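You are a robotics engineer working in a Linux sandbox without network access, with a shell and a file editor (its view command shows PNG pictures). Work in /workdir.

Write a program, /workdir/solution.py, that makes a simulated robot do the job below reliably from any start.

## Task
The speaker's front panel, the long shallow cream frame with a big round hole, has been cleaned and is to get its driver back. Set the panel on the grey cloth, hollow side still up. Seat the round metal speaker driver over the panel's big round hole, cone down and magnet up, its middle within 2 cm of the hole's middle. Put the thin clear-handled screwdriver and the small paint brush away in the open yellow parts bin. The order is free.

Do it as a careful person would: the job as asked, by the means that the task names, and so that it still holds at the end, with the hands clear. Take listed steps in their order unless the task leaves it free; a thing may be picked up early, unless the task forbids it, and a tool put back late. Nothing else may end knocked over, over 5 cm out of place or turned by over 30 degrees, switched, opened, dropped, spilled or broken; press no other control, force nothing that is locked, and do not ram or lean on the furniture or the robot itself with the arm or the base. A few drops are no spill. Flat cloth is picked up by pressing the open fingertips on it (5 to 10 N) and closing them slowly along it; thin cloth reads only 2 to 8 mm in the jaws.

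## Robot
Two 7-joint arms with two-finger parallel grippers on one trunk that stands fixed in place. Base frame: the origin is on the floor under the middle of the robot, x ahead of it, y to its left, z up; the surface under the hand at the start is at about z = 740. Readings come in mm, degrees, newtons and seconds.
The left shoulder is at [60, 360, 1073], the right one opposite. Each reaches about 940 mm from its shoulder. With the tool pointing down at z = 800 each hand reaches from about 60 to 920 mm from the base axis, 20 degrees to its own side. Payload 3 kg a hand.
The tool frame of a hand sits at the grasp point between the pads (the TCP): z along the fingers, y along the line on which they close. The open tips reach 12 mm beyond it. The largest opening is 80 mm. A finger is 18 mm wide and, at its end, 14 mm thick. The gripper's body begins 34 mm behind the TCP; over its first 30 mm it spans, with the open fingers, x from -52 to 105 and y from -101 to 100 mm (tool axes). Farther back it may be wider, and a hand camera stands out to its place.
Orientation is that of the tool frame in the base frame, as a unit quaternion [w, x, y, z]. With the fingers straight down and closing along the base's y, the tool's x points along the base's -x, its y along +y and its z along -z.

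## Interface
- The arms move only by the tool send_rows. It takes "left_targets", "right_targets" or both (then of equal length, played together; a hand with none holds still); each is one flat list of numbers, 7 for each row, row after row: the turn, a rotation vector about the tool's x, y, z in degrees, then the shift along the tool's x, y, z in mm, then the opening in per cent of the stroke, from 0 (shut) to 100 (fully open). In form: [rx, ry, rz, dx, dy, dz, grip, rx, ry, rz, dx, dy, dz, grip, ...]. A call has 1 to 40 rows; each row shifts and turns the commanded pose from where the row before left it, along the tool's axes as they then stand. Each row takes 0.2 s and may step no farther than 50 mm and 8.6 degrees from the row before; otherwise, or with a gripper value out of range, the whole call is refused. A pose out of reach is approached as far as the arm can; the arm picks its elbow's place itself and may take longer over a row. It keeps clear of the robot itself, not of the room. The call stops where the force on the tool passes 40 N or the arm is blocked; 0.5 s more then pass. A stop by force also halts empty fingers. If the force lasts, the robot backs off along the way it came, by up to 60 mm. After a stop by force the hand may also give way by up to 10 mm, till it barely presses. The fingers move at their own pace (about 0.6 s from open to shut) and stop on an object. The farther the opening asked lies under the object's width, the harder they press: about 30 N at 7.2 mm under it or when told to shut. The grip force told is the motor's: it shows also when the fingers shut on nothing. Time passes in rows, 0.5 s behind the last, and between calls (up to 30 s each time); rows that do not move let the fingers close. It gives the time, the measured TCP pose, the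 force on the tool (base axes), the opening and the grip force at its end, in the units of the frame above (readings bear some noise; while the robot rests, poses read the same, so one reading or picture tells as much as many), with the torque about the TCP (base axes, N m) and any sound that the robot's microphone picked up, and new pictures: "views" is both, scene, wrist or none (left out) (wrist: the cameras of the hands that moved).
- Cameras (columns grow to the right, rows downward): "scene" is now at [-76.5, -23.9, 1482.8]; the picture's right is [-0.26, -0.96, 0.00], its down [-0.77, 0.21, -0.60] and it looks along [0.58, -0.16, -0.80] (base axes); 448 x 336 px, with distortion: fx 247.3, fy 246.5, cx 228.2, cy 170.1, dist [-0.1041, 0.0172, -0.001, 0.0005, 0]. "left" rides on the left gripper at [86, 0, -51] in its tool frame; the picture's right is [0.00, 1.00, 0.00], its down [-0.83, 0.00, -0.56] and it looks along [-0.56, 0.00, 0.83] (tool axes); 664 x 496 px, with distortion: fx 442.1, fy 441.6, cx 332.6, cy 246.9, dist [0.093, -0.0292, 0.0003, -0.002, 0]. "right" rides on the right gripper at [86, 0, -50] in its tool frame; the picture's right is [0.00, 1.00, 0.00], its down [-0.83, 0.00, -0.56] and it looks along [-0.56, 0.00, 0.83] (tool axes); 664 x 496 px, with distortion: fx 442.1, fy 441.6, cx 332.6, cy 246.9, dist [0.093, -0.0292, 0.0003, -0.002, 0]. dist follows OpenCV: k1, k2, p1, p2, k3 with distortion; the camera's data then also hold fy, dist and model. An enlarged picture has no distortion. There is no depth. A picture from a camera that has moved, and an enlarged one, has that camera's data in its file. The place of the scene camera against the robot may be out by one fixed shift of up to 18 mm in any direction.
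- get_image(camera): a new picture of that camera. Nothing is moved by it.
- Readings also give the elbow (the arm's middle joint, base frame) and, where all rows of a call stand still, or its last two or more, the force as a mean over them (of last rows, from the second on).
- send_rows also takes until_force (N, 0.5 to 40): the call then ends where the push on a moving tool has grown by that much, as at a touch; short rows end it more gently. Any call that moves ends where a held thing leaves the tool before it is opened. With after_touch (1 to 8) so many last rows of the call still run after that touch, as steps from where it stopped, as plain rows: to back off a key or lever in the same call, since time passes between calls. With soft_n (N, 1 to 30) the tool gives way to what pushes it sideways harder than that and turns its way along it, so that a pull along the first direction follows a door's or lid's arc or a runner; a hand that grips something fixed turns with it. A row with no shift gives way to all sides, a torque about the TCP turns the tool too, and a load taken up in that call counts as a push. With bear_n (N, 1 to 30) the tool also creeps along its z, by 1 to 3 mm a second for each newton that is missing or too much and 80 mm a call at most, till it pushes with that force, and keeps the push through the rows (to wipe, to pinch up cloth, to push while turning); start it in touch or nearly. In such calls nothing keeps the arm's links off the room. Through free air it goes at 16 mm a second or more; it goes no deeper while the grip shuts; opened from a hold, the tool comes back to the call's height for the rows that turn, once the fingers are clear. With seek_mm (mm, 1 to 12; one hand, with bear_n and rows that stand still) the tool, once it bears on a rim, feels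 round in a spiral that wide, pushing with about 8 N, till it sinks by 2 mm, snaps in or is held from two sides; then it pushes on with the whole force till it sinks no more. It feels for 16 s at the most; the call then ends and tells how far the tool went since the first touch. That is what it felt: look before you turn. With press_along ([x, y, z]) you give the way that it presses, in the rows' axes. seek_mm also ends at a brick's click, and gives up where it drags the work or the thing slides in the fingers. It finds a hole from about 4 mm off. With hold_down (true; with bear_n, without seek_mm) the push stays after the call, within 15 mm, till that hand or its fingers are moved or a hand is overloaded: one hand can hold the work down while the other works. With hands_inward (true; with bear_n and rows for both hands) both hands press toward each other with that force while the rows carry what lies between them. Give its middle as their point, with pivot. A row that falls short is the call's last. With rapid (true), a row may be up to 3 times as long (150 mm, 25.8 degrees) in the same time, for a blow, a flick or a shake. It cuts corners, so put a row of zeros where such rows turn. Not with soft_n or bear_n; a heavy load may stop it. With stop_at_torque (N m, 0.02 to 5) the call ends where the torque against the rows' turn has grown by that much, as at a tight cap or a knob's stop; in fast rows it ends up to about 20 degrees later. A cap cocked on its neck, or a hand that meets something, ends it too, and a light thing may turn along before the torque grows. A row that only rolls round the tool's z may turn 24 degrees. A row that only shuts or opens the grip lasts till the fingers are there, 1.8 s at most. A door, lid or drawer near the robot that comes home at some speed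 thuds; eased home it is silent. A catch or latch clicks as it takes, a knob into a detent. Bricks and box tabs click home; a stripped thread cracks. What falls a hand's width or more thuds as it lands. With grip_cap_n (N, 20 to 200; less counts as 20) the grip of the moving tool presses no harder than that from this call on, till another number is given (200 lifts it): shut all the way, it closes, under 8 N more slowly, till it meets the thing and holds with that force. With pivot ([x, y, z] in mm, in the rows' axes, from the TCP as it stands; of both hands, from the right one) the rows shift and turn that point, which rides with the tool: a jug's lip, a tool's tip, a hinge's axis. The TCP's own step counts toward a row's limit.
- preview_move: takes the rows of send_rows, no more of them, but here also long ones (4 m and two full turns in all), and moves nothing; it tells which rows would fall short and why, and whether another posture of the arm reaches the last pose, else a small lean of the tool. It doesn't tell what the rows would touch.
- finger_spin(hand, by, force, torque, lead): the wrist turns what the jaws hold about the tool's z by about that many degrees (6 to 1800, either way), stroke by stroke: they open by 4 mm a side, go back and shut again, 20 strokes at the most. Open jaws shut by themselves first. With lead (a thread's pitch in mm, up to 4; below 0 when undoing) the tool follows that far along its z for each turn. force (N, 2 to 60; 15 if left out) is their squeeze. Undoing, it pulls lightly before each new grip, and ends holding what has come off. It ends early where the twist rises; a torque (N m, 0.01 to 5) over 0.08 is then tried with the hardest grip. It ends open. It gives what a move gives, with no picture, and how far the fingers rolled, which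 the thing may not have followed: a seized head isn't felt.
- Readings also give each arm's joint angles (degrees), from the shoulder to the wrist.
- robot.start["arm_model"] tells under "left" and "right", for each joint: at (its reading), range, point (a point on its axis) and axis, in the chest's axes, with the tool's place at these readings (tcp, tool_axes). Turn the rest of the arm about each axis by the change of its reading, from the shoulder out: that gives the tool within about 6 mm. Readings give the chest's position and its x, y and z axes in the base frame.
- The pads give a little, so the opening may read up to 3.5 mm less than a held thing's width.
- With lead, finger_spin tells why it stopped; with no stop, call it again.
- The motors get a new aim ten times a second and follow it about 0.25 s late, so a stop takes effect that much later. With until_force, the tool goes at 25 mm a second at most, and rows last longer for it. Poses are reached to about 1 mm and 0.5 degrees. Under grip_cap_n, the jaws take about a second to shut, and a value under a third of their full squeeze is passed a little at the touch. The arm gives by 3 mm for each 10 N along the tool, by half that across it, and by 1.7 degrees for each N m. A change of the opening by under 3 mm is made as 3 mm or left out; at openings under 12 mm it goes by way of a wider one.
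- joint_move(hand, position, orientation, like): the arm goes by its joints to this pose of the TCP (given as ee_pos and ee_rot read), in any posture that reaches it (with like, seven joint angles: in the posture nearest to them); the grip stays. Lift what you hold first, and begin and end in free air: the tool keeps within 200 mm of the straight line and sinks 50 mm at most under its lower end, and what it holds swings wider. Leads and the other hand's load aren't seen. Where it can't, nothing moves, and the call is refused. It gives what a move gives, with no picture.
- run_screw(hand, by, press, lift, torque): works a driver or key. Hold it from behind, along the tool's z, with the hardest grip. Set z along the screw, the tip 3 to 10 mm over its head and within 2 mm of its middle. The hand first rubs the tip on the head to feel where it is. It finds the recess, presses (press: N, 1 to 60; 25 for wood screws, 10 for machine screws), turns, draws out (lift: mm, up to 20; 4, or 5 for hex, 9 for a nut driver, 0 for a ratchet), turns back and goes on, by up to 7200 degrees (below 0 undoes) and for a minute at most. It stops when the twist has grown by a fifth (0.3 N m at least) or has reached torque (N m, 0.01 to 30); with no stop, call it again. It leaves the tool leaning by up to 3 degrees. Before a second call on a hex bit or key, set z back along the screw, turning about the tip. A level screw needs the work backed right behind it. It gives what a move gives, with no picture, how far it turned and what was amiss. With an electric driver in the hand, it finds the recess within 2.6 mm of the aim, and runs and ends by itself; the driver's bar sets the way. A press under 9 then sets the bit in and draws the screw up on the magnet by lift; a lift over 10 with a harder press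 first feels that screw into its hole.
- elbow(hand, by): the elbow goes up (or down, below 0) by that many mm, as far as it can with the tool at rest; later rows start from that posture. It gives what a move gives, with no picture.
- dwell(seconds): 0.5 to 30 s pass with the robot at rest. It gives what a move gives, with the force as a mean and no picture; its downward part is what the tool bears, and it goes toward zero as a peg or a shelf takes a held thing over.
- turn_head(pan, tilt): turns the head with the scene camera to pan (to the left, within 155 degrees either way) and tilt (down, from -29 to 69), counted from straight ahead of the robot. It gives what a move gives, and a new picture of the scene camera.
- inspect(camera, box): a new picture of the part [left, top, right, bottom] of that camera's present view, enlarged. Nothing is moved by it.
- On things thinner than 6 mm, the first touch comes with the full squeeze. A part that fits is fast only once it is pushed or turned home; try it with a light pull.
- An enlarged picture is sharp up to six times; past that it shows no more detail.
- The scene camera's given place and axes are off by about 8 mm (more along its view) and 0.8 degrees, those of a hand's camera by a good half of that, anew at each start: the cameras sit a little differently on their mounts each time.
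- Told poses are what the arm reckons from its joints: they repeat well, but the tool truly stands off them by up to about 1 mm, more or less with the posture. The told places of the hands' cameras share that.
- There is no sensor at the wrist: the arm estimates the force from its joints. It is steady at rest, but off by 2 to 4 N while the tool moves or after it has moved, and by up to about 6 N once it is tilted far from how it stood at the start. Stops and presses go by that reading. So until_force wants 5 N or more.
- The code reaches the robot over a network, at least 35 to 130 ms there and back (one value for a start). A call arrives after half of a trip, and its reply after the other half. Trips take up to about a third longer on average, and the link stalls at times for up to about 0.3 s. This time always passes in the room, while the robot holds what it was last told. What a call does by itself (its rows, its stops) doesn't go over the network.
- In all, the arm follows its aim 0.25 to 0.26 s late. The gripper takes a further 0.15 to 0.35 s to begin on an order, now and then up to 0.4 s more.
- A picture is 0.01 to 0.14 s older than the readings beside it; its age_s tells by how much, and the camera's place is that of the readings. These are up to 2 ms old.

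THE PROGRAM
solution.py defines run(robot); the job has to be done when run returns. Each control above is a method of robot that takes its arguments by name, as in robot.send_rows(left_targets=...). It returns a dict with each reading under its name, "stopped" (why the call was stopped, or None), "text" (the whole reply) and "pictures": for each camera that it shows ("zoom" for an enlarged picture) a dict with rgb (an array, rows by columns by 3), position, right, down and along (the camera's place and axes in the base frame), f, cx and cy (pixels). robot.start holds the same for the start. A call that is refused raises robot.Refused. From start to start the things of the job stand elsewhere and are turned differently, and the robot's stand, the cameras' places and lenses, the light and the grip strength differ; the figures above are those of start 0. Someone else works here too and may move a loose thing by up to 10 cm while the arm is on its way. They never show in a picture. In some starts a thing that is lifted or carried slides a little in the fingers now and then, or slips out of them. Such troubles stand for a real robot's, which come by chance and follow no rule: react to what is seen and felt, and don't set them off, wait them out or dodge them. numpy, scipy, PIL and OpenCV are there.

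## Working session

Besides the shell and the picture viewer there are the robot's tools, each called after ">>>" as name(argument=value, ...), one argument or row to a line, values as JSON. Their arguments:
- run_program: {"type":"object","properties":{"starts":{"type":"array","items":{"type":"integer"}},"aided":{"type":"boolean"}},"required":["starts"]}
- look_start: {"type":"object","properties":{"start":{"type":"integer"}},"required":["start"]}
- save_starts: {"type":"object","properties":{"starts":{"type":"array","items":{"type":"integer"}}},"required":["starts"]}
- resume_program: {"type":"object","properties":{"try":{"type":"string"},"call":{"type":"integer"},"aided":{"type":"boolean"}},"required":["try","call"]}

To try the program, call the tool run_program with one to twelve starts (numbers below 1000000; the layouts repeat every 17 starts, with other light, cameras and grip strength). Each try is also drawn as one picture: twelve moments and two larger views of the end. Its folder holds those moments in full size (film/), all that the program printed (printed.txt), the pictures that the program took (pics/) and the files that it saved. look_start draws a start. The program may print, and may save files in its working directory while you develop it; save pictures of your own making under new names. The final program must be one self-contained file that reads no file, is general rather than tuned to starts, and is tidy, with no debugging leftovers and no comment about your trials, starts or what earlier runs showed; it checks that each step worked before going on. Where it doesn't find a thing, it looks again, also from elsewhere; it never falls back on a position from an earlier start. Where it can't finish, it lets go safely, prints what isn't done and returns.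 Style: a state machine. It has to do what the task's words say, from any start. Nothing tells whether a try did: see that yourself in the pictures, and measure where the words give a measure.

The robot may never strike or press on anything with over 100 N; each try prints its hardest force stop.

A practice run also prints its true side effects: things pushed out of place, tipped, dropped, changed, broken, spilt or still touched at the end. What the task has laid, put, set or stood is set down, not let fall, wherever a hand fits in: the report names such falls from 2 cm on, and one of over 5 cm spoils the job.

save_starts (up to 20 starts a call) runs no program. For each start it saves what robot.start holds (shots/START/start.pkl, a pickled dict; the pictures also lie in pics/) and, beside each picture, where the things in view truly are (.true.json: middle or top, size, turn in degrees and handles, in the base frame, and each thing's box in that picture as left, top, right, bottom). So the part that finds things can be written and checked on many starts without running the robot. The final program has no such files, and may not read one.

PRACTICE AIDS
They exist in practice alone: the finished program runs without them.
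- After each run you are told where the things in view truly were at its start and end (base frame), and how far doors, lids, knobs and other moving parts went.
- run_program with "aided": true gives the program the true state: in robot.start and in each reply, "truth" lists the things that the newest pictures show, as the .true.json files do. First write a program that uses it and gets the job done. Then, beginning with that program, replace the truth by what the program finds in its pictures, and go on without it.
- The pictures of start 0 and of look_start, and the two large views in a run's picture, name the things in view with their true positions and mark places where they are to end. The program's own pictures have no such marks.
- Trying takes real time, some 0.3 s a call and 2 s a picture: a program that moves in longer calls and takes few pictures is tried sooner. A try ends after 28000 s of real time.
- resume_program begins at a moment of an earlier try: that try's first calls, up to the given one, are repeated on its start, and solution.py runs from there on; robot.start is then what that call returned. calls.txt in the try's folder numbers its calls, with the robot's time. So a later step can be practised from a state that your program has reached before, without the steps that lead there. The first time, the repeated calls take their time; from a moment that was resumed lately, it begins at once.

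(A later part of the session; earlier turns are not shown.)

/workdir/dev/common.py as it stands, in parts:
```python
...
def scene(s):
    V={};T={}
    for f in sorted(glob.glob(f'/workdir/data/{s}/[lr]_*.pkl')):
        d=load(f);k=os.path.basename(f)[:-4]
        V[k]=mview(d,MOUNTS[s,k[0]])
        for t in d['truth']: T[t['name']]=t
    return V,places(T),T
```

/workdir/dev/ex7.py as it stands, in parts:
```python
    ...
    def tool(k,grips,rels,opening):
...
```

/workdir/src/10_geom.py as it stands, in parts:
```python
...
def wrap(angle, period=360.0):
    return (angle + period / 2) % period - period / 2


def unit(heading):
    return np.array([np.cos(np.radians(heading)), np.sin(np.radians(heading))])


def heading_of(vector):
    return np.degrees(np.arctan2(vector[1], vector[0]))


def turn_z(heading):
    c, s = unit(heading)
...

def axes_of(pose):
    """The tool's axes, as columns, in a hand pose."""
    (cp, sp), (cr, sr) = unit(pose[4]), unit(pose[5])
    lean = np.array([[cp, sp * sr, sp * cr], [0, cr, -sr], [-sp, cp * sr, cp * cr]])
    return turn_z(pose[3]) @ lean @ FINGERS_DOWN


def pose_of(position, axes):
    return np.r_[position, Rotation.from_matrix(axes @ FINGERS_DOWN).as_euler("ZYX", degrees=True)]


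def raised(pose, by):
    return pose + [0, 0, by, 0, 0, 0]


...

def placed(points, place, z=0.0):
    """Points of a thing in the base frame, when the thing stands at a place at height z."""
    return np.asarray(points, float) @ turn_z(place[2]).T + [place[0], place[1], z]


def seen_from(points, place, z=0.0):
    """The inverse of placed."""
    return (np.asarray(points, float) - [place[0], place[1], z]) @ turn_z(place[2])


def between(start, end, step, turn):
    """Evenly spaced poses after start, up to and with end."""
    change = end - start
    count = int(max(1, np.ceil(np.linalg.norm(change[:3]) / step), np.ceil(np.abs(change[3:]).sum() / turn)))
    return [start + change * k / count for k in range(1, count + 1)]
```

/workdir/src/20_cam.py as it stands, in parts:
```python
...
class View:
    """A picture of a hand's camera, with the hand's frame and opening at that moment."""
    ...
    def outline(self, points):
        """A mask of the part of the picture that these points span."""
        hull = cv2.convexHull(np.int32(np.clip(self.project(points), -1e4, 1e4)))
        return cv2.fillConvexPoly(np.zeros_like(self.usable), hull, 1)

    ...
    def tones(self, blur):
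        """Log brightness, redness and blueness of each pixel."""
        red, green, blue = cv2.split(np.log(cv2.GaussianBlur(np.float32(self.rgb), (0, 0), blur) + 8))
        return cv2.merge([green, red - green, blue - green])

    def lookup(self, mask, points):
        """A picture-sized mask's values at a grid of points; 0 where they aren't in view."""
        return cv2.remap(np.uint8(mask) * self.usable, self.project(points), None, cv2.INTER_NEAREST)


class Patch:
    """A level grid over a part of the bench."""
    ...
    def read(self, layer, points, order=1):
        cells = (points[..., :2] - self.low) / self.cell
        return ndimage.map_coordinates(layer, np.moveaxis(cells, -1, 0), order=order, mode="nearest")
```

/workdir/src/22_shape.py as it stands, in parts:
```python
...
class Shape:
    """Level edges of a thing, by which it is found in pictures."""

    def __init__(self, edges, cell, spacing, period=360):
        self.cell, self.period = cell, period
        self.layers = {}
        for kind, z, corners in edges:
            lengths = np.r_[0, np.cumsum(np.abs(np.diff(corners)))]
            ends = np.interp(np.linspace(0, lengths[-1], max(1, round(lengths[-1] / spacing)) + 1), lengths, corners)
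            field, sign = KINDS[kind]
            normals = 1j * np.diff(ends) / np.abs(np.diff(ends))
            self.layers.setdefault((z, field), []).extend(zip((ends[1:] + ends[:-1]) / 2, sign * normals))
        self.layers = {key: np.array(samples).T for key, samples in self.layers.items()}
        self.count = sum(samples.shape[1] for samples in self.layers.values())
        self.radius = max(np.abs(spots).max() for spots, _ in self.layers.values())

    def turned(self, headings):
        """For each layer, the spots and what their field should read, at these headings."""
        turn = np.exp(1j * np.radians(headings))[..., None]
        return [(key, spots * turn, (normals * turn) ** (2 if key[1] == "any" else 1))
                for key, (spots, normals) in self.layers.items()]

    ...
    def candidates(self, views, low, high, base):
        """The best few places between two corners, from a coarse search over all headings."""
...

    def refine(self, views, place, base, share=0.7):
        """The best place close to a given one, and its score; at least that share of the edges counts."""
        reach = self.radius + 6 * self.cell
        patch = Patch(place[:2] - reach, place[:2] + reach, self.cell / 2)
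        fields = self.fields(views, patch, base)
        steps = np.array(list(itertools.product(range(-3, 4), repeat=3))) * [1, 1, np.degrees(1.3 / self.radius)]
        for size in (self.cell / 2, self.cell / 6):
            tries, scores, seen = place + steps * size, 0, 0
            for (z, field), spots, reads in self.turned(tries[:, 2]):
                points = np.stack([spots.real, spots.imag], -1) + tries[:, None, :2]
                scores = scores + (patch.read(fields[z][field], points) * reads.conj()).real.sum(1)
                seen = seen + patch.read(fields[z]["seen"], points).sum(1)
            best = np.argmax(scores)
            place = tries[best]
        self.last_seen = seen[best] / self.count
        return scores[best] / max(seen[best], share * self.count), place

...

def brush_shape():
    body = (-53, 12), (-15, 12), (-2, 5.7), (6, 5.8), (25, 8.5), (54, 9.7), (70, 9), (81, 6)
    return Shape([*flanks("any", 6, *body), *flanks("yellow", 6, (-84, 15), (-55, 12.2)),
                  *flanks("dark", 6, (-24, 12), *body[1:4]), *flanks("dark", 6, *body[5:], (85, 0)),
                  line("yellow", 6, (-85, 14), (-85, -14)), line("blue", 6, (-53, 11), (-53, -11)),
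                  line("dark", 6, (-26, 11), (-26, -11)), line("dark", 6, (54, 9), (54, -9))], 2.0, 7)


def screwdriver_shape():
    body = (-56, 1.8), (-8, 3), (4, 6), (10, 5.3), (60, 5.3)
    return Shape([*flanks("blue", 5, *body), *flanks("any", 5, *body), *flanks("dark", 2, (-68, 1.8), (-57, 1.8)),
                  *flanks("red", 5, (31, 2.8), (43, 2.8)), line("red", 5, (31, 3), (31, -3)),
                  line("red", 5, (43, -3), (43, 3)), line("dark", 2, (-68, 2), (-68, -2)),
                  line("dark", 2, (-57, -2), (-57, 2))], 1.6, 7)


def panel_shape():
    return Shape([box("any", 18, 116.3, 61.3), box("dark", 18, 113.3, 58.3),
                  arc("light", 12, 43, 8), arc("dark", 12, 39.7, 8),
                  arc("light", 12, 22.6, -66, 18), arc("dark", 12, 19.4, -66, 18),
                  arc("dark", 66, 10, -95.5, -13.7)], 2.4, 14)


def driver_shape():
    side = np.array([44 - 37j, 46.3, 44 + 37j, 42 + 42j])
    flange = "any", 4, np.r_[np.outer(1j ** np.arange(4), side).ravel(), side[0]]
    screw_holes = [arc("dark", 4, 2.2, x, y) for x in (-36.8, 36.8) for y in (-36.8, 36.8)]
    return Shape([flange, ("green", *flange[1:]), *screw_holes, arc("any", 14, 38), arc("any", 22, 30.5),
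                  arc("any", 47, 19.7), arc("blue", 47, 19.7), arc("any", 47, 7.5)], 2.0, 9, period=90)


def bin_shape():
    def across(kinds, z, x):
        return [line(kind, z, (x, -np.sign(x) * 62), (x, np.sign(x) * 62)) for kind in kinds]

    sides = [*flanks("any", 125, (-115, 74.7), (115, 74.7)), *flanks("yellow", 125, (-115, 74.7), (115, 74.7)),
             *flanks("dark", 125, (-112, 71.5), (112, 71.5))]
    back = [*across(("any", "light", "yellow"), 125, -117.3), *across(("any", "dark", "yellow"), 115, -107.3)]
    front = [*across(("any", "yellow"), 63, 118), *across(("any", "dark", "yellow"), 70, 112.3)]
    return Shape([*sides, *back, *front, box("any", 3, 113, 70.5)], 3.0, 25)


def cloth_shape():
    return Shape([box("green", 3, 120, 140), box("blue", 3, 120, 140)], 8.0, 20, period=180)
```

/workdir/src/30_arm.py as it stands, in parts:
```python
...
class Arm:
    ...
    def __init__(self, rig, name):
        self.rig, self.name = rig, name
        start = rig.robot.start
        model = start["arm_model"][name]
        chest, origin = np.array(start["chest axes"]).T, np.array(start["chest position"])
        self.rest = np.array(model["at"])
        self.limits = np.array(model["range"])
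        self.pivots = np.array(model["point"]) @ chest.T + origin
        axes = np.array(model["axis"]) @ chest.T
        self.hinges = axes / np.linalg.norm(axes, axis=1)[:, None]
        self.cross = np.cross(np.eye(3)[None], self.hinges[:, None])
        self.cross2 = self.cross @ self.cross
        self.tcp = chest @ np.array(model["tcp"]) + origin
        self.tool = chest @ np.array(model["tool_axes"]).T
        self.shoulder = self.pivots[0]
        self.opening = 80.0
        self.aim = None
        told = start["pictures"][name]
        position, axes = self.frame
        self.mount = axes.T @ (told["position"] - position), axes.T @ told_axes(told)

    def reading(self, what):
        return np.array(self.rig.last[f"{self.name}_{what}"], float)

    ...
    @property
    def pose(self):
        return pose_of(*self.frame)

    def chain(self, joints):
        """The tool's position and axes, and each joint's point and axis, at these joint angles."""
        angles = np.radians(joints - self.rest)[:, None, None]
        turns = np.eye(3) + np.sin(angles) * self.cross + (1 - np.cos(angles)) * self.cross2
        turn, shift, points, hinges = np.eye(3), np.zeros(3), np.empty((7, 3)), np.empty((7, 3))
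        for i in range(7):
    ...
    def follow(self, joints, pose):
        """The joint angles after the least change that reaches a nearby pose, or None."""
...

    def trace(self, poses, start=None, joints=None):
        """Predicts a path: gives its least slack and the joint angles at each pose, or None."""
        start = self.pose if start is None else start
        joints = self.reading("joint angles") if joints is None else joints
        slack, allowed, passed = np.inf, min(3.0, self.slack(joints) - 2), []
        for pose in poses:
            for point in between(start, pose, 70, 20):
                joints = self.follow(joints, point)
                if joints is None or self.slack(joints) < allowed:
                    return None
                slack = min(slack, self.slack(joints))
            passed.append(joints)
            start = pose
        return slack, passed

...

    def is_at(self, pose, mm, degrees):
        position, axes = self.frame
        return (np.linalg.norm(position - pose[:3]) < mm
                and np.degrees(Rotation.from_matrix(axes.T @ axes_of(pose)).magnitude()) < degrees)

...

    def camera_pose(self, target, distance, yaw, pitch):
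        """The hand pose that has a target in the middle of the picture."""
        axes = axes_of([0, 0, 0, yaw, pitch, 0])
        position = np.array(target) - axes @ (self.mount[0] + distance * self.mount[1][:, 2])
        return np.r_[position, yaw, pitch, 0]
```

```bash
cd /workdir && cat > src/00_head.py <<'E'
"""Puts the screwdriver and the brush in the bin, the panel on the cloth and the driver in the panel.

Lengths are in mm and angles in degrees. A hand pose is (x, y, z, yaw, pitch, roll): with all
three angles at zero the fingers point down and the hand's camera is on the robot's side, and
a positive pitch raises the camera. A place on the bench is (x, y, heading). A frame is a
position with a matrix whose columns are the axes.
"""
import itertools
from collections import Counter
from enum import Enum, auto
from typing import NamedTuple

import cv2
import numpy as np
from scipy import ndimage
from scipy.optimize import least_squares
from scipy.spatial.transform import Rotation

BENCH_GUESS = 740.0
SEARCHED = np.array([(250, -560), (950, 520)])

# Views that cover the bench and show how each camera sits: spot looked at, distance, yaw, pitch.
SWEEP = {
    "right": [((720, -100), 500, 30, 5), ((420, -380), 440, 0, 34), ((450, -120), 400, 0, 20),
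              ((460, -200), 380, 90, 0), ((520, -260), 400, 175, 15), ((520, -330), 400, -50, -5)],
    "left": [((730, 300), 500, 0, 8), ((720, 60), 470, -45, 5), ((420, 130), 440, 0, 34), ((480, 60), 380, -90, 0),
             ((560, 220), 400, -175, 15), ((760, 440), 480, -150, 34), ((520, 200), 400, 60, -5)]}
PARKED = {"left": np.array([400.0, 600, 1130, 0, 0, 0]), "right": np.array([400.0, -600, 1130, 0, 0, 0])}

E
python - <<'E'
p='/workdir/src/10_geom.py'; s=open(p).read()
s=s.replace('''def axes_of(pose):
    """The tool's axes, as columns, in a hand pose."""''','''def axes_of(pose):
    """The tool's axes in a hand pose."""''')
s=s.replace('''def heading_of(vector):
    return np.degrees(np.arctan2(vector[1], vector[0]))


''','')
s=s.replace('''def placed(points''','''def with_yaw_near(pose, yaw):
    return np.r_[pose[:3], yaw + wrap(pose[3] - yaw), pose[4:]]


def placed(points''')
s=s.rstrip()+'''


def slab(x, y, z, gap=12):
    """A grid of points over the ranges x and y, at height z."""
    spans = [np.linspace(low, high, int(np.ceil((high - low) / gap)) + 1) for low, high in (x, y)]
    return np.stack(np.meshgrid(*spans, [z]), -1).reshape(-1, 3)

'''
open(p,'w').write(s)

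p='/workdir/src/22_shape.py'; s=open(p).read()
s=s.replace("        self.last_seen = seen[best] / self.count\n","")
old=s[s.index('    def refine('):s.index('def brush_shape')]
new='''    def refine(self, views, place, base):
        """The score and place of the best match close to a given place; edges out of view count little."""
        reach = self.radius + 6 * self.cell
        patch = Patch(place[:2] - reach, place[:2] + reach, self.cell / 2)
        fields = self.fields(views, patch, base)
        steps = np.array(list(itertools.product(range(-3, 4), repeat=3))) * [1, 1, np.degrees(1.3 / self.radius)]
        for size in (self.cell / 2, self.cell / 6):
            tries, scores, seen = place + steps * size, 0, 0
            for (z, field), spots, reads in self.turned(tries[:, 2]):
                points = np.stack([spots.real, spots.imag], -1) + tries[:, None, :2]
                scores = scores + (patch.read(fields[z][field], points) * reads.conj()).real.sum(1)
                seen = seen + patch.read(fields[z]["seen"], points).sum(1)
            best = np.argmax(scores)
            place = tries[best]
        return scores[best] / max(seen[best], self.share * self.count), place

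    def matches(self, views, low, high, base):
        """Scores and places of the matches between two corners, the best first."""
        def fit(place):
            flips = np.arange(0, self.period, 180)
            return max((self.refine(views, place + [0, 0, flip], base) for flip in flips), key=lambda match: match[0])

        return sorted(map(fit, self.candidates(views, low, high, base)), key=lambda match: -match[0])


'''
s=s.replace(old,new)
s=s.replace('''    def __init__(self, edges, cell, spacing, period=360):
        self.cell, self.period = cell, period''','''    def __init__(self, edges, cell, spacing, sure, share=0.7, period=360):
        self.cell, self.sure, self.share, self.period = cell, sure, share, period''')
s=s.replace('''    """Level edges of a thing, by which it is found in pictures."""''','''    """Level edges of a thing, by which it is found in pictures.

    A match counts when its score is at least `sure`; for that, about `share` of the edges must be in view.
    """''')
s=s.replace("], 2.0, 7)","], 2.0, 7, sure=0.72)").replace("], 1.6, 7)","], 1.6, 7, sure=0.78)").replace("], 2.4, 14)","], 2.4, 14, sure=0.65, share=0.3)")
s=s.replace("], 2.0, 9, period=90)","], 2.0, 9, sure=0.6, period=90)").replace("], 3.0, 25)","], 3.0, 25, sure=0.62)").replace("], 8.0, 20, period=180)","], 8.0, 20, sure=0.58, period=180)")
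open(p,'w').write(s)
E
cat > src/28_relief.py <<'E'

# ---------------------------------------------------------------- obstacles

# What of the hand, behind its fingers, can meet something from above; in the tool's axes.
PALM = np.vstack([slab((-18, 18), (-101, 101), -34), slab((-31, 31), (-101, 101), -100, 31),
                  slab((-52, -32), (-17, 17), -46), slab((78, 108), (-14, 14), -50),
                  *[np.c_[radius * unit(np.arange(0, 360, 20)).T, np.full(18, z)]
                    for radius, z in ((44, -110), (44, -150), (60, -190), (60, -230))]])


def fingertips(opening):
    return np.vstack([slab((-9, 9), (y, y + 14), 12) for y in (opening / 2, -opening / 2 - 14)])


class Relief:
    """How high things stand over the bench: bulky dark or yellow ones as the views show them, and known ones."""

    LEVELS = np.arange(25, 280, 10)
    YELLOW_TOP = 130
    LITTER = 20
    HEADROOM = 20

    def __init__(self, bench):
        self.patch, self.bench = Patch(*(SEARCHED + [[-200], [200]]), 6.0), bench
        self.clutter = np.full(self.patch.size, self.YELLOW_TOP)
        self.update([])

    def carve(self, views):
        """Keeps as clutter all room through which no view shows the bare bench."""
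        solid = np.ones((len(self.LEVELS), *self.patch.size), bool)
        for view in views:
            green, _, blueness = cv2.split(view.tones(1.5))
            dark = green < np.percentile(green, 90) - 1.1
            low, high = (~ndimage.binary_fill_holes(cv2.morphologyEx(np.uint8(bulky), cv2.MORPH_CLOSE, np.ones((11, 11))))
                         for bulky in (dark | (blueness < -0.43), dark))
            for level, layer in zip(self.LEVELS, solid):
                layer &= view.lookup(low if level < self.YELLOW_TOP else high, self.patch.at(self.bench + level)) == 0
        self.clutter = np.r_[0, self.LEVELS + 5][np.cumprod(solid, 0).sum(0)]

    def clear(self, area):
        self.clutter[area] = 0

    def update(self, things):
        heights = np.max([self.clutter, *(thing.heights(self.patch.at(0), self.bench) for thing in things)], 0)
        self.tight, self.wide = (self.bench + ndimage.maximum_filter(heights, size) for size in (3, 7))

    def overlaps(self, layer, pose, points):
        """How far each of these points of the tool lies under a layer's top."""
        points = pose[:3] + points @ axes_of(pose).T
        return self.patch.read(layer, points, order=0) - points[:, 2], points[:, 2]

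    def crowding(self, pose, points):
        """A cost for each of these points of the tool that is in an obstacle, and a smaller one close to it."""
        return sum(weight * (self.overlaps(layer, pose, points)[0] > 3).sum()
                   for layer, weight in ((self.tight, 0.5), (self.wide, 0.05)))

    def safe_height(self, pose, points):
        """The height from which on these points of the tool pass over everything."""
        overlaps, heights = self.overlaps(self.wide, pose, points)
        return pose[2] + max(overlaps.max(), self.bench + self.LITTER - heights.min()) + self.HEADROOM

    def hides(self, spot, eye):
        sight = np.linspace(spot, eye, 40)[5:]
        return (self.patch.read(self.tight, sight, order=0) > sight[:, 2]).any()

E
python - <<'E'
p='/workdir/src/30_arm.py'; s=open(p).read()
s=s.replace('''        self.shoulder = self.pivots[0]
        self.opening = 80.0
        self.aim = None
''','''        self.opening = 80.0
        self.yaw, self.aim = 0.0, None
''')
s=s.replace('''    def pose(self):
        return pose_of(*self.frame)
''','''    def pose(self):
        """The hand's pose, its yaw counted on through whole turns."""
        return with_yaw_near(pose_of(*self.frame), self.yaw)

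    @property
    def stance(self):
        return self.pose, self.reading("joint angles")
''')
old=s[s.index('    def trace('):s.index('    def is_at(')]
new='''    def trace(self, stance, poses):
        """Predicts a path from a stance: gives its least slack and its last stance, or None if it fails."""
        start, joints = stance
        slack, allowed = np.inf, min(3.0, self.slack(joints) - 2)
        for pose in poses:
            for point in between(start, pose, 70, 20):
                joints = self.follow(joints, point)
                if joints is None or self.slack(joints) < allowed:
                    return None
                slack = min(slack, self.slack(joints))
            start = pose
        return slack, (start, joints)

    def send(self, rows, **options):
        self.rig.last = self.rig.robot.send_rows(
            **{f"{self.name}_targets": [float(value) for row in rows for value in row]}, **options)
        return self.rig.last["stopped"]

    def move(self, goal, step=40.0, turn=7.5, **options):
        """Goes straight to a pose; gives why it stopped short, or None."""
        start = self.pose if self.aim is None else self.aim
        if np.abs(goal - start).max() < 0.3:
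            return None
        self.aim = None
        points = [start, *between(start, goal, step, turn)]
        for first in range(0, len(points) - 1, 40):
            leg = points[first:first + 41]
            self.yaw = (leg[0][3] + leg[-1][3]) / 2
            stopped = self.send([[*Rotation.from_matrix(axes_of(a).T @ axes_of(b)).as_rotvec(degrees=True),
                                  *axes_of(a).T @ (b[:3] - a[:3]), self.opening / 0.8]
                                 for a, b in itertools.pairwise(leg)], **options)
            if stopped:
                return stopped
        if not self.is_at(goal, 4, 2):
            return "the arm fell short"
        self.aim = goal
        return None

'''
s=s.replace(old,new)
s=s.replace('''    def camera_pose(''','''    def view(self):
        picture = self.rig.robot.get_image(camera=self.name)["pictures"][self.name]
        return View(picture, self.frame, self.width, self.mount)

    def camera_pose(''')
open(p,'w').write(s)
E
cat > src/40_things.py <<'E'

# ---------------------------------------------------------------- things

class Grip(NamedTuple):
    """A way to hold a thing: the hand's pose in the thing's frame, and the jaws before and after closing."""
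    pose: np.ndarray
    opening: float
    width: float
    cost: float

    def hand_pose(self, place, base):
        return np.r_[placed(self.pose[:3], place, base), self.pose[3] + place[2], self.pose[4:]]


class Landing(NamedTuple):
    """A way to put a thing down: the hand's poses up to the release, and where the thing then is.

    The first pose overlooks the target, if one is named. With `touch`, the hand feels for the support.
    """
    poses: list
    place: np.ndarray
    cost: float
    target: "Thing" = None
    touch: bool = True


class Thing:
    """Something on the bench, with its bulk as blocks (x, y, half x, half y, height) and what is known of it."""

    def __init__(self, name, shape, blocks):
        self.name, self.shape, self.blocks = name, shape, blocks
        self.height = max(block[4] for block in blocks)
        self.place, self.base, self.located, self.guesses = None, None, False, []

    def expect(self, place):
        """Notes that the thing is about there and has to be looked for."""
        self.place, self.located, self.guesses = place, False, [place, *self.guesses]

    def covers(self, points, margin=0.0, block=0):
        x, y, half_x, half_y, _ = self.blocks[block]
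        offsets = np.abs(seen_from(points, self.place)[..., :2] - [x, y])
        return (offsets < [half_x + margin, half_y + margin]).all(-1)

    def heights(self, points, bench):
        return np.max([self.covers(points, 3, k) * (self.base - bench + block[4])
                       for k, block in enumerate(self.blocks)], 0)

    def held(self, grip, tops=False):
        """Points of the held thing's underside, or of its blocks' tops, in the tool's axes."""
        points = np.vstack([slab((x - half_x, x + half_x), (y - half_y, y + half_y), tops * height, 16)
                            for x, y, half_x, half_y, height in self.blocks])
        return (points - grip.pose[:3]) @ axes_of(grip.pose)


class Cloth(Thing):
    def __init__(self):
        super().__init__("cloth", cloth_shape(), [(0, 0, 120, 140, 3.5)])


class Bin(Thing):
    """The parts bin; its x axis points to its low front."""

    OPENING = [(x, y, 125) for x in (-110, 110) for y in (-68, 68)]
    HOLLOW = [(x, y, z) for x, z in ((-110, 120), (-110, 4), (110, 4), (110, 62)) for y in (-68, 68)]

    def __init__(self):
        super().__init__("bin", bin_shape(), [(0, 0, 117, 75, 125)])
        self.filled = 0.0

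    def contents(self, view):
        """The area inside the bin that isn't yellow."""
        opening, hollow = (view.outline(placed(corners, self.place, self.base)) for corners in (self.OPENING, self.HOLLOW))
        blueness = view.tones(1)[..., 2][opening & hollow & view.usable > 0]
        return (blueness > 0.4 * np.median(blueness)).sum() * ((view.position[2] - self.base) / view.focal[0]) ** 2

    def fills(self, view):
        """Whether a view from right above the rim shows yellow where the bin should be."""
        spots = placed(np.vstack([slab((-100, 100), (-65, 65), z) for z in (5, 55)]), self.place, self.base)[None]
        yellow = view.lookup(view.tones(2)[..., 2] < -0.4, spots).sum()
        return yellow >= 0.75 * view.lookup(view.usable, spots).sum()


class Tool(Thing):
    """A thin tool, its x axis along it. It is held near one end, with that end on the camera's side.

    It goes into the bin crosswise and slanted, so that the hand fits in lengthwise and the far end
    reaches the floor. `holds` lists (x, opening, width, cost); `entry` lists the hand's way in as
    (along the bin, across it, height, pitch).
    """

    feels_bench = True

    def __init__(self, name, shape, block, holds, entry):
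        super().__init__(name, shape, [block])
        self.entry, self.stowed = entry, False
        self.grips = [self.grip(*hold, *slant) for hold in holds for slant in self.slants()]

    @staticmethod
    def slants():
        """(yaw, pitch, roll, cost) of the hand against the tool."""
        square = [(0, pitch, roll, cost + 0.15 * abs(roll))
                  for pitch, cost in ((-6, 0), (0, 0.2), (-18, 0.4), (20, 0.5), (40, 1)) for roll in (0, -5, 5)]
        return square + [(yaw, pitch, 0, 3) for yaw in (-35, 35) for pitch in (-22, 0, 20, 40)]

    @staticmethod
    def grip(x, opening, width, cost, yaw, pitch, roll, slant_cost):
        pose = np.array([0.0, 0, 0, yaw + (180 if x > 0 else 0), pitch, roll])
        axes, opening = axes_of(pose), opening + 0.5 * abs(yaw)
        height = 1 - (fingertips(opening) @ axes[2]).min()
        pose[:3] = [x, 0, 5] + axes[:, 2] * (height - 5) / axes[2, 2]
        return Grip(pose, opening, width, cost + slant_cost)

    def target(self, scene):
        return scene.bin

    def is_done(self, scene):
        return self.stowed

    def landings(self, scene, grip):
        """Into the bin if the grip allows that; else on the cloth, to be taken anew."""
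        box, cloth = scene.bin, scene.cloth
        if grip.pose[4] <= 0 and grip.pose[3] % 180 == 0:
            for side in (-1, 1):
                way_in = [(*self.entry[0][:2], self.entry[0][2] + 20, 15),
                          *[(u, v, z, max(pitch + grip.pose[4], 20)) for u, v, z, pitch in self.entry]]
                poses = [np.r_[placed([u, side * v, z], box.place, box.base), box.place[2] - 90 * side, pitch, 0]
                         for u, v, z, pitch in way_in]
                yield Landing(poses, box.place, 0, box, touch=False)
        for yaw in range(-135, 181, 45):
            place = np.r_[cloth.place[:2], yaw - grip.pose[3]]
            yield set_down(grip, place, cloth.base + cloth.height, 6 + abs(yaw) / 180)


class Panel(Thing):
    """The front panel; its x axis points away from the end with the port tube."""

    SEAT = np.array([8.0, 0, 15])
    TUBE = -95.5, -13.7
    feels_bench = False

    def __init__(self):
        super().__init__("panel", panel_shape(), [(0, 0, 116, 61, 22), (*self.TUBE, 12, 12, 66)])
        by_tube = [Grip(np.array([*self.TUBE, 47, yaw, pitch, 0]), 56, 23.8, abs(pitch) / 40)
                   for yaw in (-90, 90) for pitch in (0, -15, 15, 30)]
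        by_ring_and_wall = [Grip(np.array([8, y, 14.5 + pitch / 12, yaw, pitch, 0]), 44, 22.6, 2 + pitch / 40)
                            for y in (-50.5, 50.5) for yaw in (0, 180) for pitch in (0, 15, 30)]
        self.grips = by_tube + by_ring_and_wall

    @property
    def seat(self):
        return placed(self.SEAT, self.place, self.base)

    def target(self, scene):
        return scene.cloth

    def is_done(self, scene):
        corners = placed(slab((-116, 116), (-61, 61), 0, 240), self.place)
        return scene.cloth.covers(corners, 8).all()

    def landings(self, scene, grip):
        cloth = scene.cloth
        for side, skew in itertools.product((-90, 90), (0, -25, 25)):
            yield set_down(grip, cloth.place + [0, 0, side + skew], cloth.base + cloth.height, abs(skew) / 50)


class Driver(Thing):
    """The speaker driver; its axes run along the sides of its square flange."""

    feels_bench = False

    def __init__(self):
        super().__init__("driver", driver_shape(), [(0, 0, 47, 47, 22), (0, 0, 21, 21, 49)])
        self.grips = [Grip(np.array([0, 0, 41, yaw, 0, 0]), 70, 40.3, yaw % 90 / 90) for yaw in range(0, 360, 45)]

    def target(self, scene):
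        return scene.panel

    def is_done(self, scene):
        return np.linalg.norm(self.place[:2] - scene.panel.seat[:2]) < 7

    def landings(self, scene, grip):
        """On the seat, by choice with the panel's ends in view on both sides of the driver."""
        panel = scene.panel
        for turn in range(0, 360, 90):
            place = np.r_[panel.seat[:2], panel.place[2] + turn]
            yield set_down(grip, place, panel.seat[2], abs(unit(turn + grip.pose[3])[0]), panel)


def set_down(grip, place, base, cost, target=None):
    pose = grip.hand_pose(place, base)
    return Landing([raised(pose, 35), pose], place, cost, target)


class Scene:
    """The things of the job and the obstacles around them."""

    def __init__(self):
        self.cloth, self.bin, self.panel, self.driver = Cloth(), Bin(), Panel(), Driver()
        screwdriver = Tool("screwdriver", screwdriver_shape(), (0, 0, 68, 6, 10), [(30, 26, 10.3, 0)],
                           [(20, 21, 207, 30), (20, 21, 72, 28), (20, 23.5, 49, 20)])
        brush = Tool("brush", brush_shape(), (0, 0, 85, 14, 10), [(45, 42, 18.4, 0), (-43, 46, 24, 0.8)],
                     [(4, 40, 250, 44), (4, 40, 140, 44), (4, 29, 103, 44)])
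        self.work = [screwdriver, brush, self.panel, self.driver]
        self.things = [self.cloth, self.bin, *self.work]
        self.bench = BENCH_GUESS
        self.relief = Relief(self.bench)

    def support(self, thing, place):
        """The height of what a thing stands on at a place."""
        spot = np.r_[place[:2], 0]
        if thing is self.driver and self.panel.place is not None and self.panel.covers(spot):
            return self.panel.seat[2]
        if thing in self.work and self.cloth.place is not None and self.cloth.covers(spot):
            return self.bench + self.cloth.height
        return self.bench

    def survey(self, views, bench):
        """Finds the things not yet located, and maps the clutter."""
        self.bench = bench
        for thing in self.things:
            if not thing.located:
                found = [place for score, place in thing.shape.matches(views, *SEARCHED, bench)
                         if score > 0.7 * thing.shape.sure]
                if found:
                    thing.place, thing.base = found[0], self.support(thing, found[0])
                    thing.located, thing.guesses = True, found[1:]
        self.relief = Relief(bench)
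        self.relief.carve(views)
        cells = self.relief.patch.at(0)
        if self.bin.located:
            self.relief.clear(self.bin.covers(cells, 25))
        if self.cloth.located:
            self.relief.clear(cells[..., 0] < self.cloth.place[0] - 100)
        self.avoid_all_but(None)

    def recognise(self, thing, view):
        """Looks for a thing in a view, around where it is thought to be; gives whether it is there."""
        place, base = thing.place, self.support(thing, thing.place)
        for reach in (120, 20):
            score, place = thing.shape.matches([view], place[:2] - reach, place[:2] + reach, base)[0]
            guessed, base = base, self.support(thing, place)
            if guessed == base:
                break
        if score < thing.shape.sure:
            return False
        place[2] = thing.place[2] + wrap(place[2] - thing.place[2], thing.shape.period)
        thing.place, thing.base, thing.located = place, base, True
        return True

    def avoid_all_but(self, *ignored):
        self.relief.update([thing for thing in self.things if thing.base is not None and thing not in ignored])

E
```

```text
(no output)
```

```bash
cd /workdir && ls -la src && wc -l src/* && cat src/30_arm.py | sed -n 1,140p && tail -30 src/40_things.py
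```

```text
total 60
drwxr-xr-x 2 agent agent  4096 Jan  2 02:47 .
drwxr-xr-x 9 agent agent  4096 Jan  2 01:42 ..
-rw-r--r-- 1 agent agent  1380 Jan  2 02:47 00_head.py
-rw-r--r-- 1 agent agent  2052 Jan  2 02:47 10_geom.py
-rw-r--r-- 1 agent agent  3854 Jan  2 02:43 20_cam.py
-rw-r--r-- 1 agent agent  9126 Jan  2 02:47 22_shape.py
-rw-r--r-- 1 agent agent  2552 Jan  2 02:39 25_cal.py
-rw-r--r-- 1 agent agent  3184 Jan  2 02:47 28_relief.py
-rw-r--r-- 1 agent agent  5970 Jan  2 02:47 30_arm.py
-rw-r--r-- 1 agent agent 11098 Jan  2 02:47 40_things.py
   29 src/00_head.py
   68 src/10_geom.py
   78 src/20_cam.py
  165 src/22_shape.py
   52 src/25_cal.py
   65 src/28_relief.py
  133 src/30_arm.py
  252 src/40_things.py
  842 total

# ---------------------------------------------------------------- arms

class Arm:
    """One arm: a model of its joints, and moves along straight lines between hand poses."""

    def __init__(self, rig, name):
        self.rig, self.name = rig, name
        start = rig.robot.start
        model = start["arm_model"][name]
        chest, origin = np.array(start["chest axes"]).T, np.array(start["chest position"])
        self.rest = np.array(model["at"])
        self.limits = np.array(model["range"])
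        self.pivots = np.array(model["point"]) @ chest.T + origin
        axes = np.array(model["axis"]) @ chest.T
        self.hinges = axes / np.linalg.norm(axes, axis=1)[:, None]
        self.cross = np.cross(np.eye(3)[None], self.hinges[:, None])
        self.cross2 = self.cross @ self.cross
        self.tcp = chest @ np.array(model["tcp"]) + origin
        self.tool = chest @ np.array(model["tool_axes"]).T
        self.opening = 80.0
        self.yaw, self.aim = 0.0, None
        told = start["pictures"][name]
        position, axes = self.frame
        self.mount = axes.T @ (told["position"] - position), axes.T @ told_axes(told)

    def reading(self, what):
        return np.array(self.rig.last[f"{self.name}_{what}"], float)

    @property
    def width(self):
        return float(self.reading("width"))

    @property
    def frame(self):
        return self.reading("ee_pos"), Rotation.from_quat(np.roll(self.reading("ee_rot"), -1)).as_matrix()

    @property
    def pose(self):
        """The hand's pose, its yaw counted on through whole turns."""
        return with_yaw_near(pose_of(*self.frame), self.yaw)

    @property
    def stance(self):
        return self.pose, self.reading("joint angles")

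    def chain(self, joints):
        """The tool's position and axes, and each joint's point and axis, at these joint angles."""
        angles = np.radians(joints - self.rest)[:, None, None]
        turns = np.eye(3) + np.sin(angles) * self.cross + (1 - np.cos(angles)) * self.cross2
        turn, shift, points, hinges = np.eye(3), np.zeros(3), np.empty((7, 3)), np.empty((7, 3))
        for i in range(7):
            points[i], hinges[i] = turn @ self.pivots[i] + shift, turn @ self.hinges[i]
            turn = turn @ turns[i]
            shift = points[i] - turn @ self.pivots[i]
        return turn @ self.tcp + shift, turn @ self.tool, points, hinges

    def follow(self, joints, pose):
        """The joint angles after the least change that reaches a nearby pose, or None."""
        goal = axes_of(pose)
        for _ in range(8):
            position, axes, points, hinges = self.chain(joints)
            twist = goal @ axes.T
            twist = twist - twist.T
            error = np.r_[(pose[:3] - position) / 1000, twist[2, 1] / 2, twist[0, 2] / 2, twist[1, 0] / 2]
            if np.abs(error).max() < 1e-3:
                return joints
            jacobian = np.vstack([np.cross(hinges, position - points).T / 1000, hinges.T])
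            step = jacobian.T @ np.linalg.solve(jacobian @ jacobian.T + 1e-5 * np.eye(6), error)
            joints = joints + np.degrees(step)
        return None

    def slack(self, joints):
        """Degrees left before a joint's stop or the stretched elbow."""
        return min((joints - self.limits[:, 0]).min(), (self.limits[:, 1] - joints).min(), joints[3] - 32)

    def trace(self, stance, poses):
        """Predicts a path from a stance: gives its least slack and its last stance, or None if it fails."""
        start, joints = stance
        slack, allowed = np.inf, min(3.0, self.slack(joints) - 2)
        for pose in poses:
            for point in between(start, pose, 70, 20):
                joints = self.follow(joints, point)
                if joints is None or self.slack(joints) < allowed:
                    return None
                slack = min(slack, self.slack(joints))
            start = pose
        return slack, (start, joints)

    def send(self, rows, **options):
        self.rig.last = self.rig.robot.send_rows(
            **{f"{self.name}_targets": [float(value) for row in rows for value in row]}, **options)
        return self.rig.last["stopped"]

    def move(self, goal, step=40.0, turn=7.5, **options):
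        """Goes straight to a pose; gives why it stopped short, or None."""
        start = self.pose if self.aim is None else self.aim
        if np.abs(goal - start).max() < 0.3:
            return None
        self.aim = None
        points = [start, *between(start, goal, step, turn)]
        for first in range(0, len(points) - 1, 40):
            leg = points[first:first + 41]
            self.yaw = (leg[0][3] + leg[-1][3]) / 2
            stopped = self.send([[*Rotation.from_matrix(axes_of(a).T @ axes_of(b)).as_rotvec(degrees=True),
                                  *axes_of(a).T @ (b[:3] - a[:3]), self.opening / 0.8]
                                 for a, b in itertools.pairwise(leg)], **options)
            if stopped:
                return stopped
        if not self.is_at(goal, 4, 2):
            return "the arm fell short"
        self.aim = goal
        return None

    def is_at(self, pose, mm, degrees):
        position, axes = self.frame
        return (np.linalg.norm(position - pose[:3]) < mm
                and np.degrees(Rotation.from_matrix(axes.T @ axes_of(pose)).magnitude()) < degrees)

    def grip(self, opening):
        self.opening = opening
        self.send([[0, 0, 0, 0, 0, 0, opening / 0.8]])

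    def view(self):
        picture = self.rig.robot.get_image(camera=self.name)["pictures"][self.name]
        return View(picture, self.frame, self.width, self.mount)

    def camera_pose(self, target, distance, yaw, pitch):
        """The hand pose that has a target in the middle of the picture."""
        axes = axes_of([0, 0, 0, yaw, pitch, 0])
        position = np.array(target) - axes @ (self.mount[0] + distance * self.mount[1][:, 2])
        return np.r_[position, yaw, pitch, 0]

                         if score > 0.7 * thing.shape.sure]
                if found:
                    thing.place, thing.base = found[0], self.support(thing, found[0])
                    thing.located, thing.guesses = True, found[1:]
        self.relief = Relief(bench)
        self.relief.carve(views)
        cells = self.relief.patch.at(0)
        if self.bin.located:
            self.relief.clear(self.bin.covers(cells, 25))
        if self.cloth.located:
            self.relief.clear(cells[..., 0] < self.cloth.place[0] - 100)
        self.avoid_all_but(None)

    def recognise(self, thing, view):
        """Looks for a thing in a view, around where it is thought to be; gives whether it is there."""
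        place, base = thing.place, self.support(thing, thing.place)
        for reach in (120, 20):
            score, place = thing.shape.matches([view], place[:2] - reach, place[:2] + reach, base)[0]
            guessed, base = base, self.support(thing, place)
            if guessed == base:
                break
        if score < thing.shape.sure:
            return False
        place[2] = thing.place[2] + wrap(place[2] - thing.place[2], thing.shape.period)
        thing.place, thing.base, thing.located = place, base, True
        return True

    def avoid_all_but(self, *ignored):
        self.relief.update([thing for thing in self.things if thing.base is not None and thing not in ignored])
```

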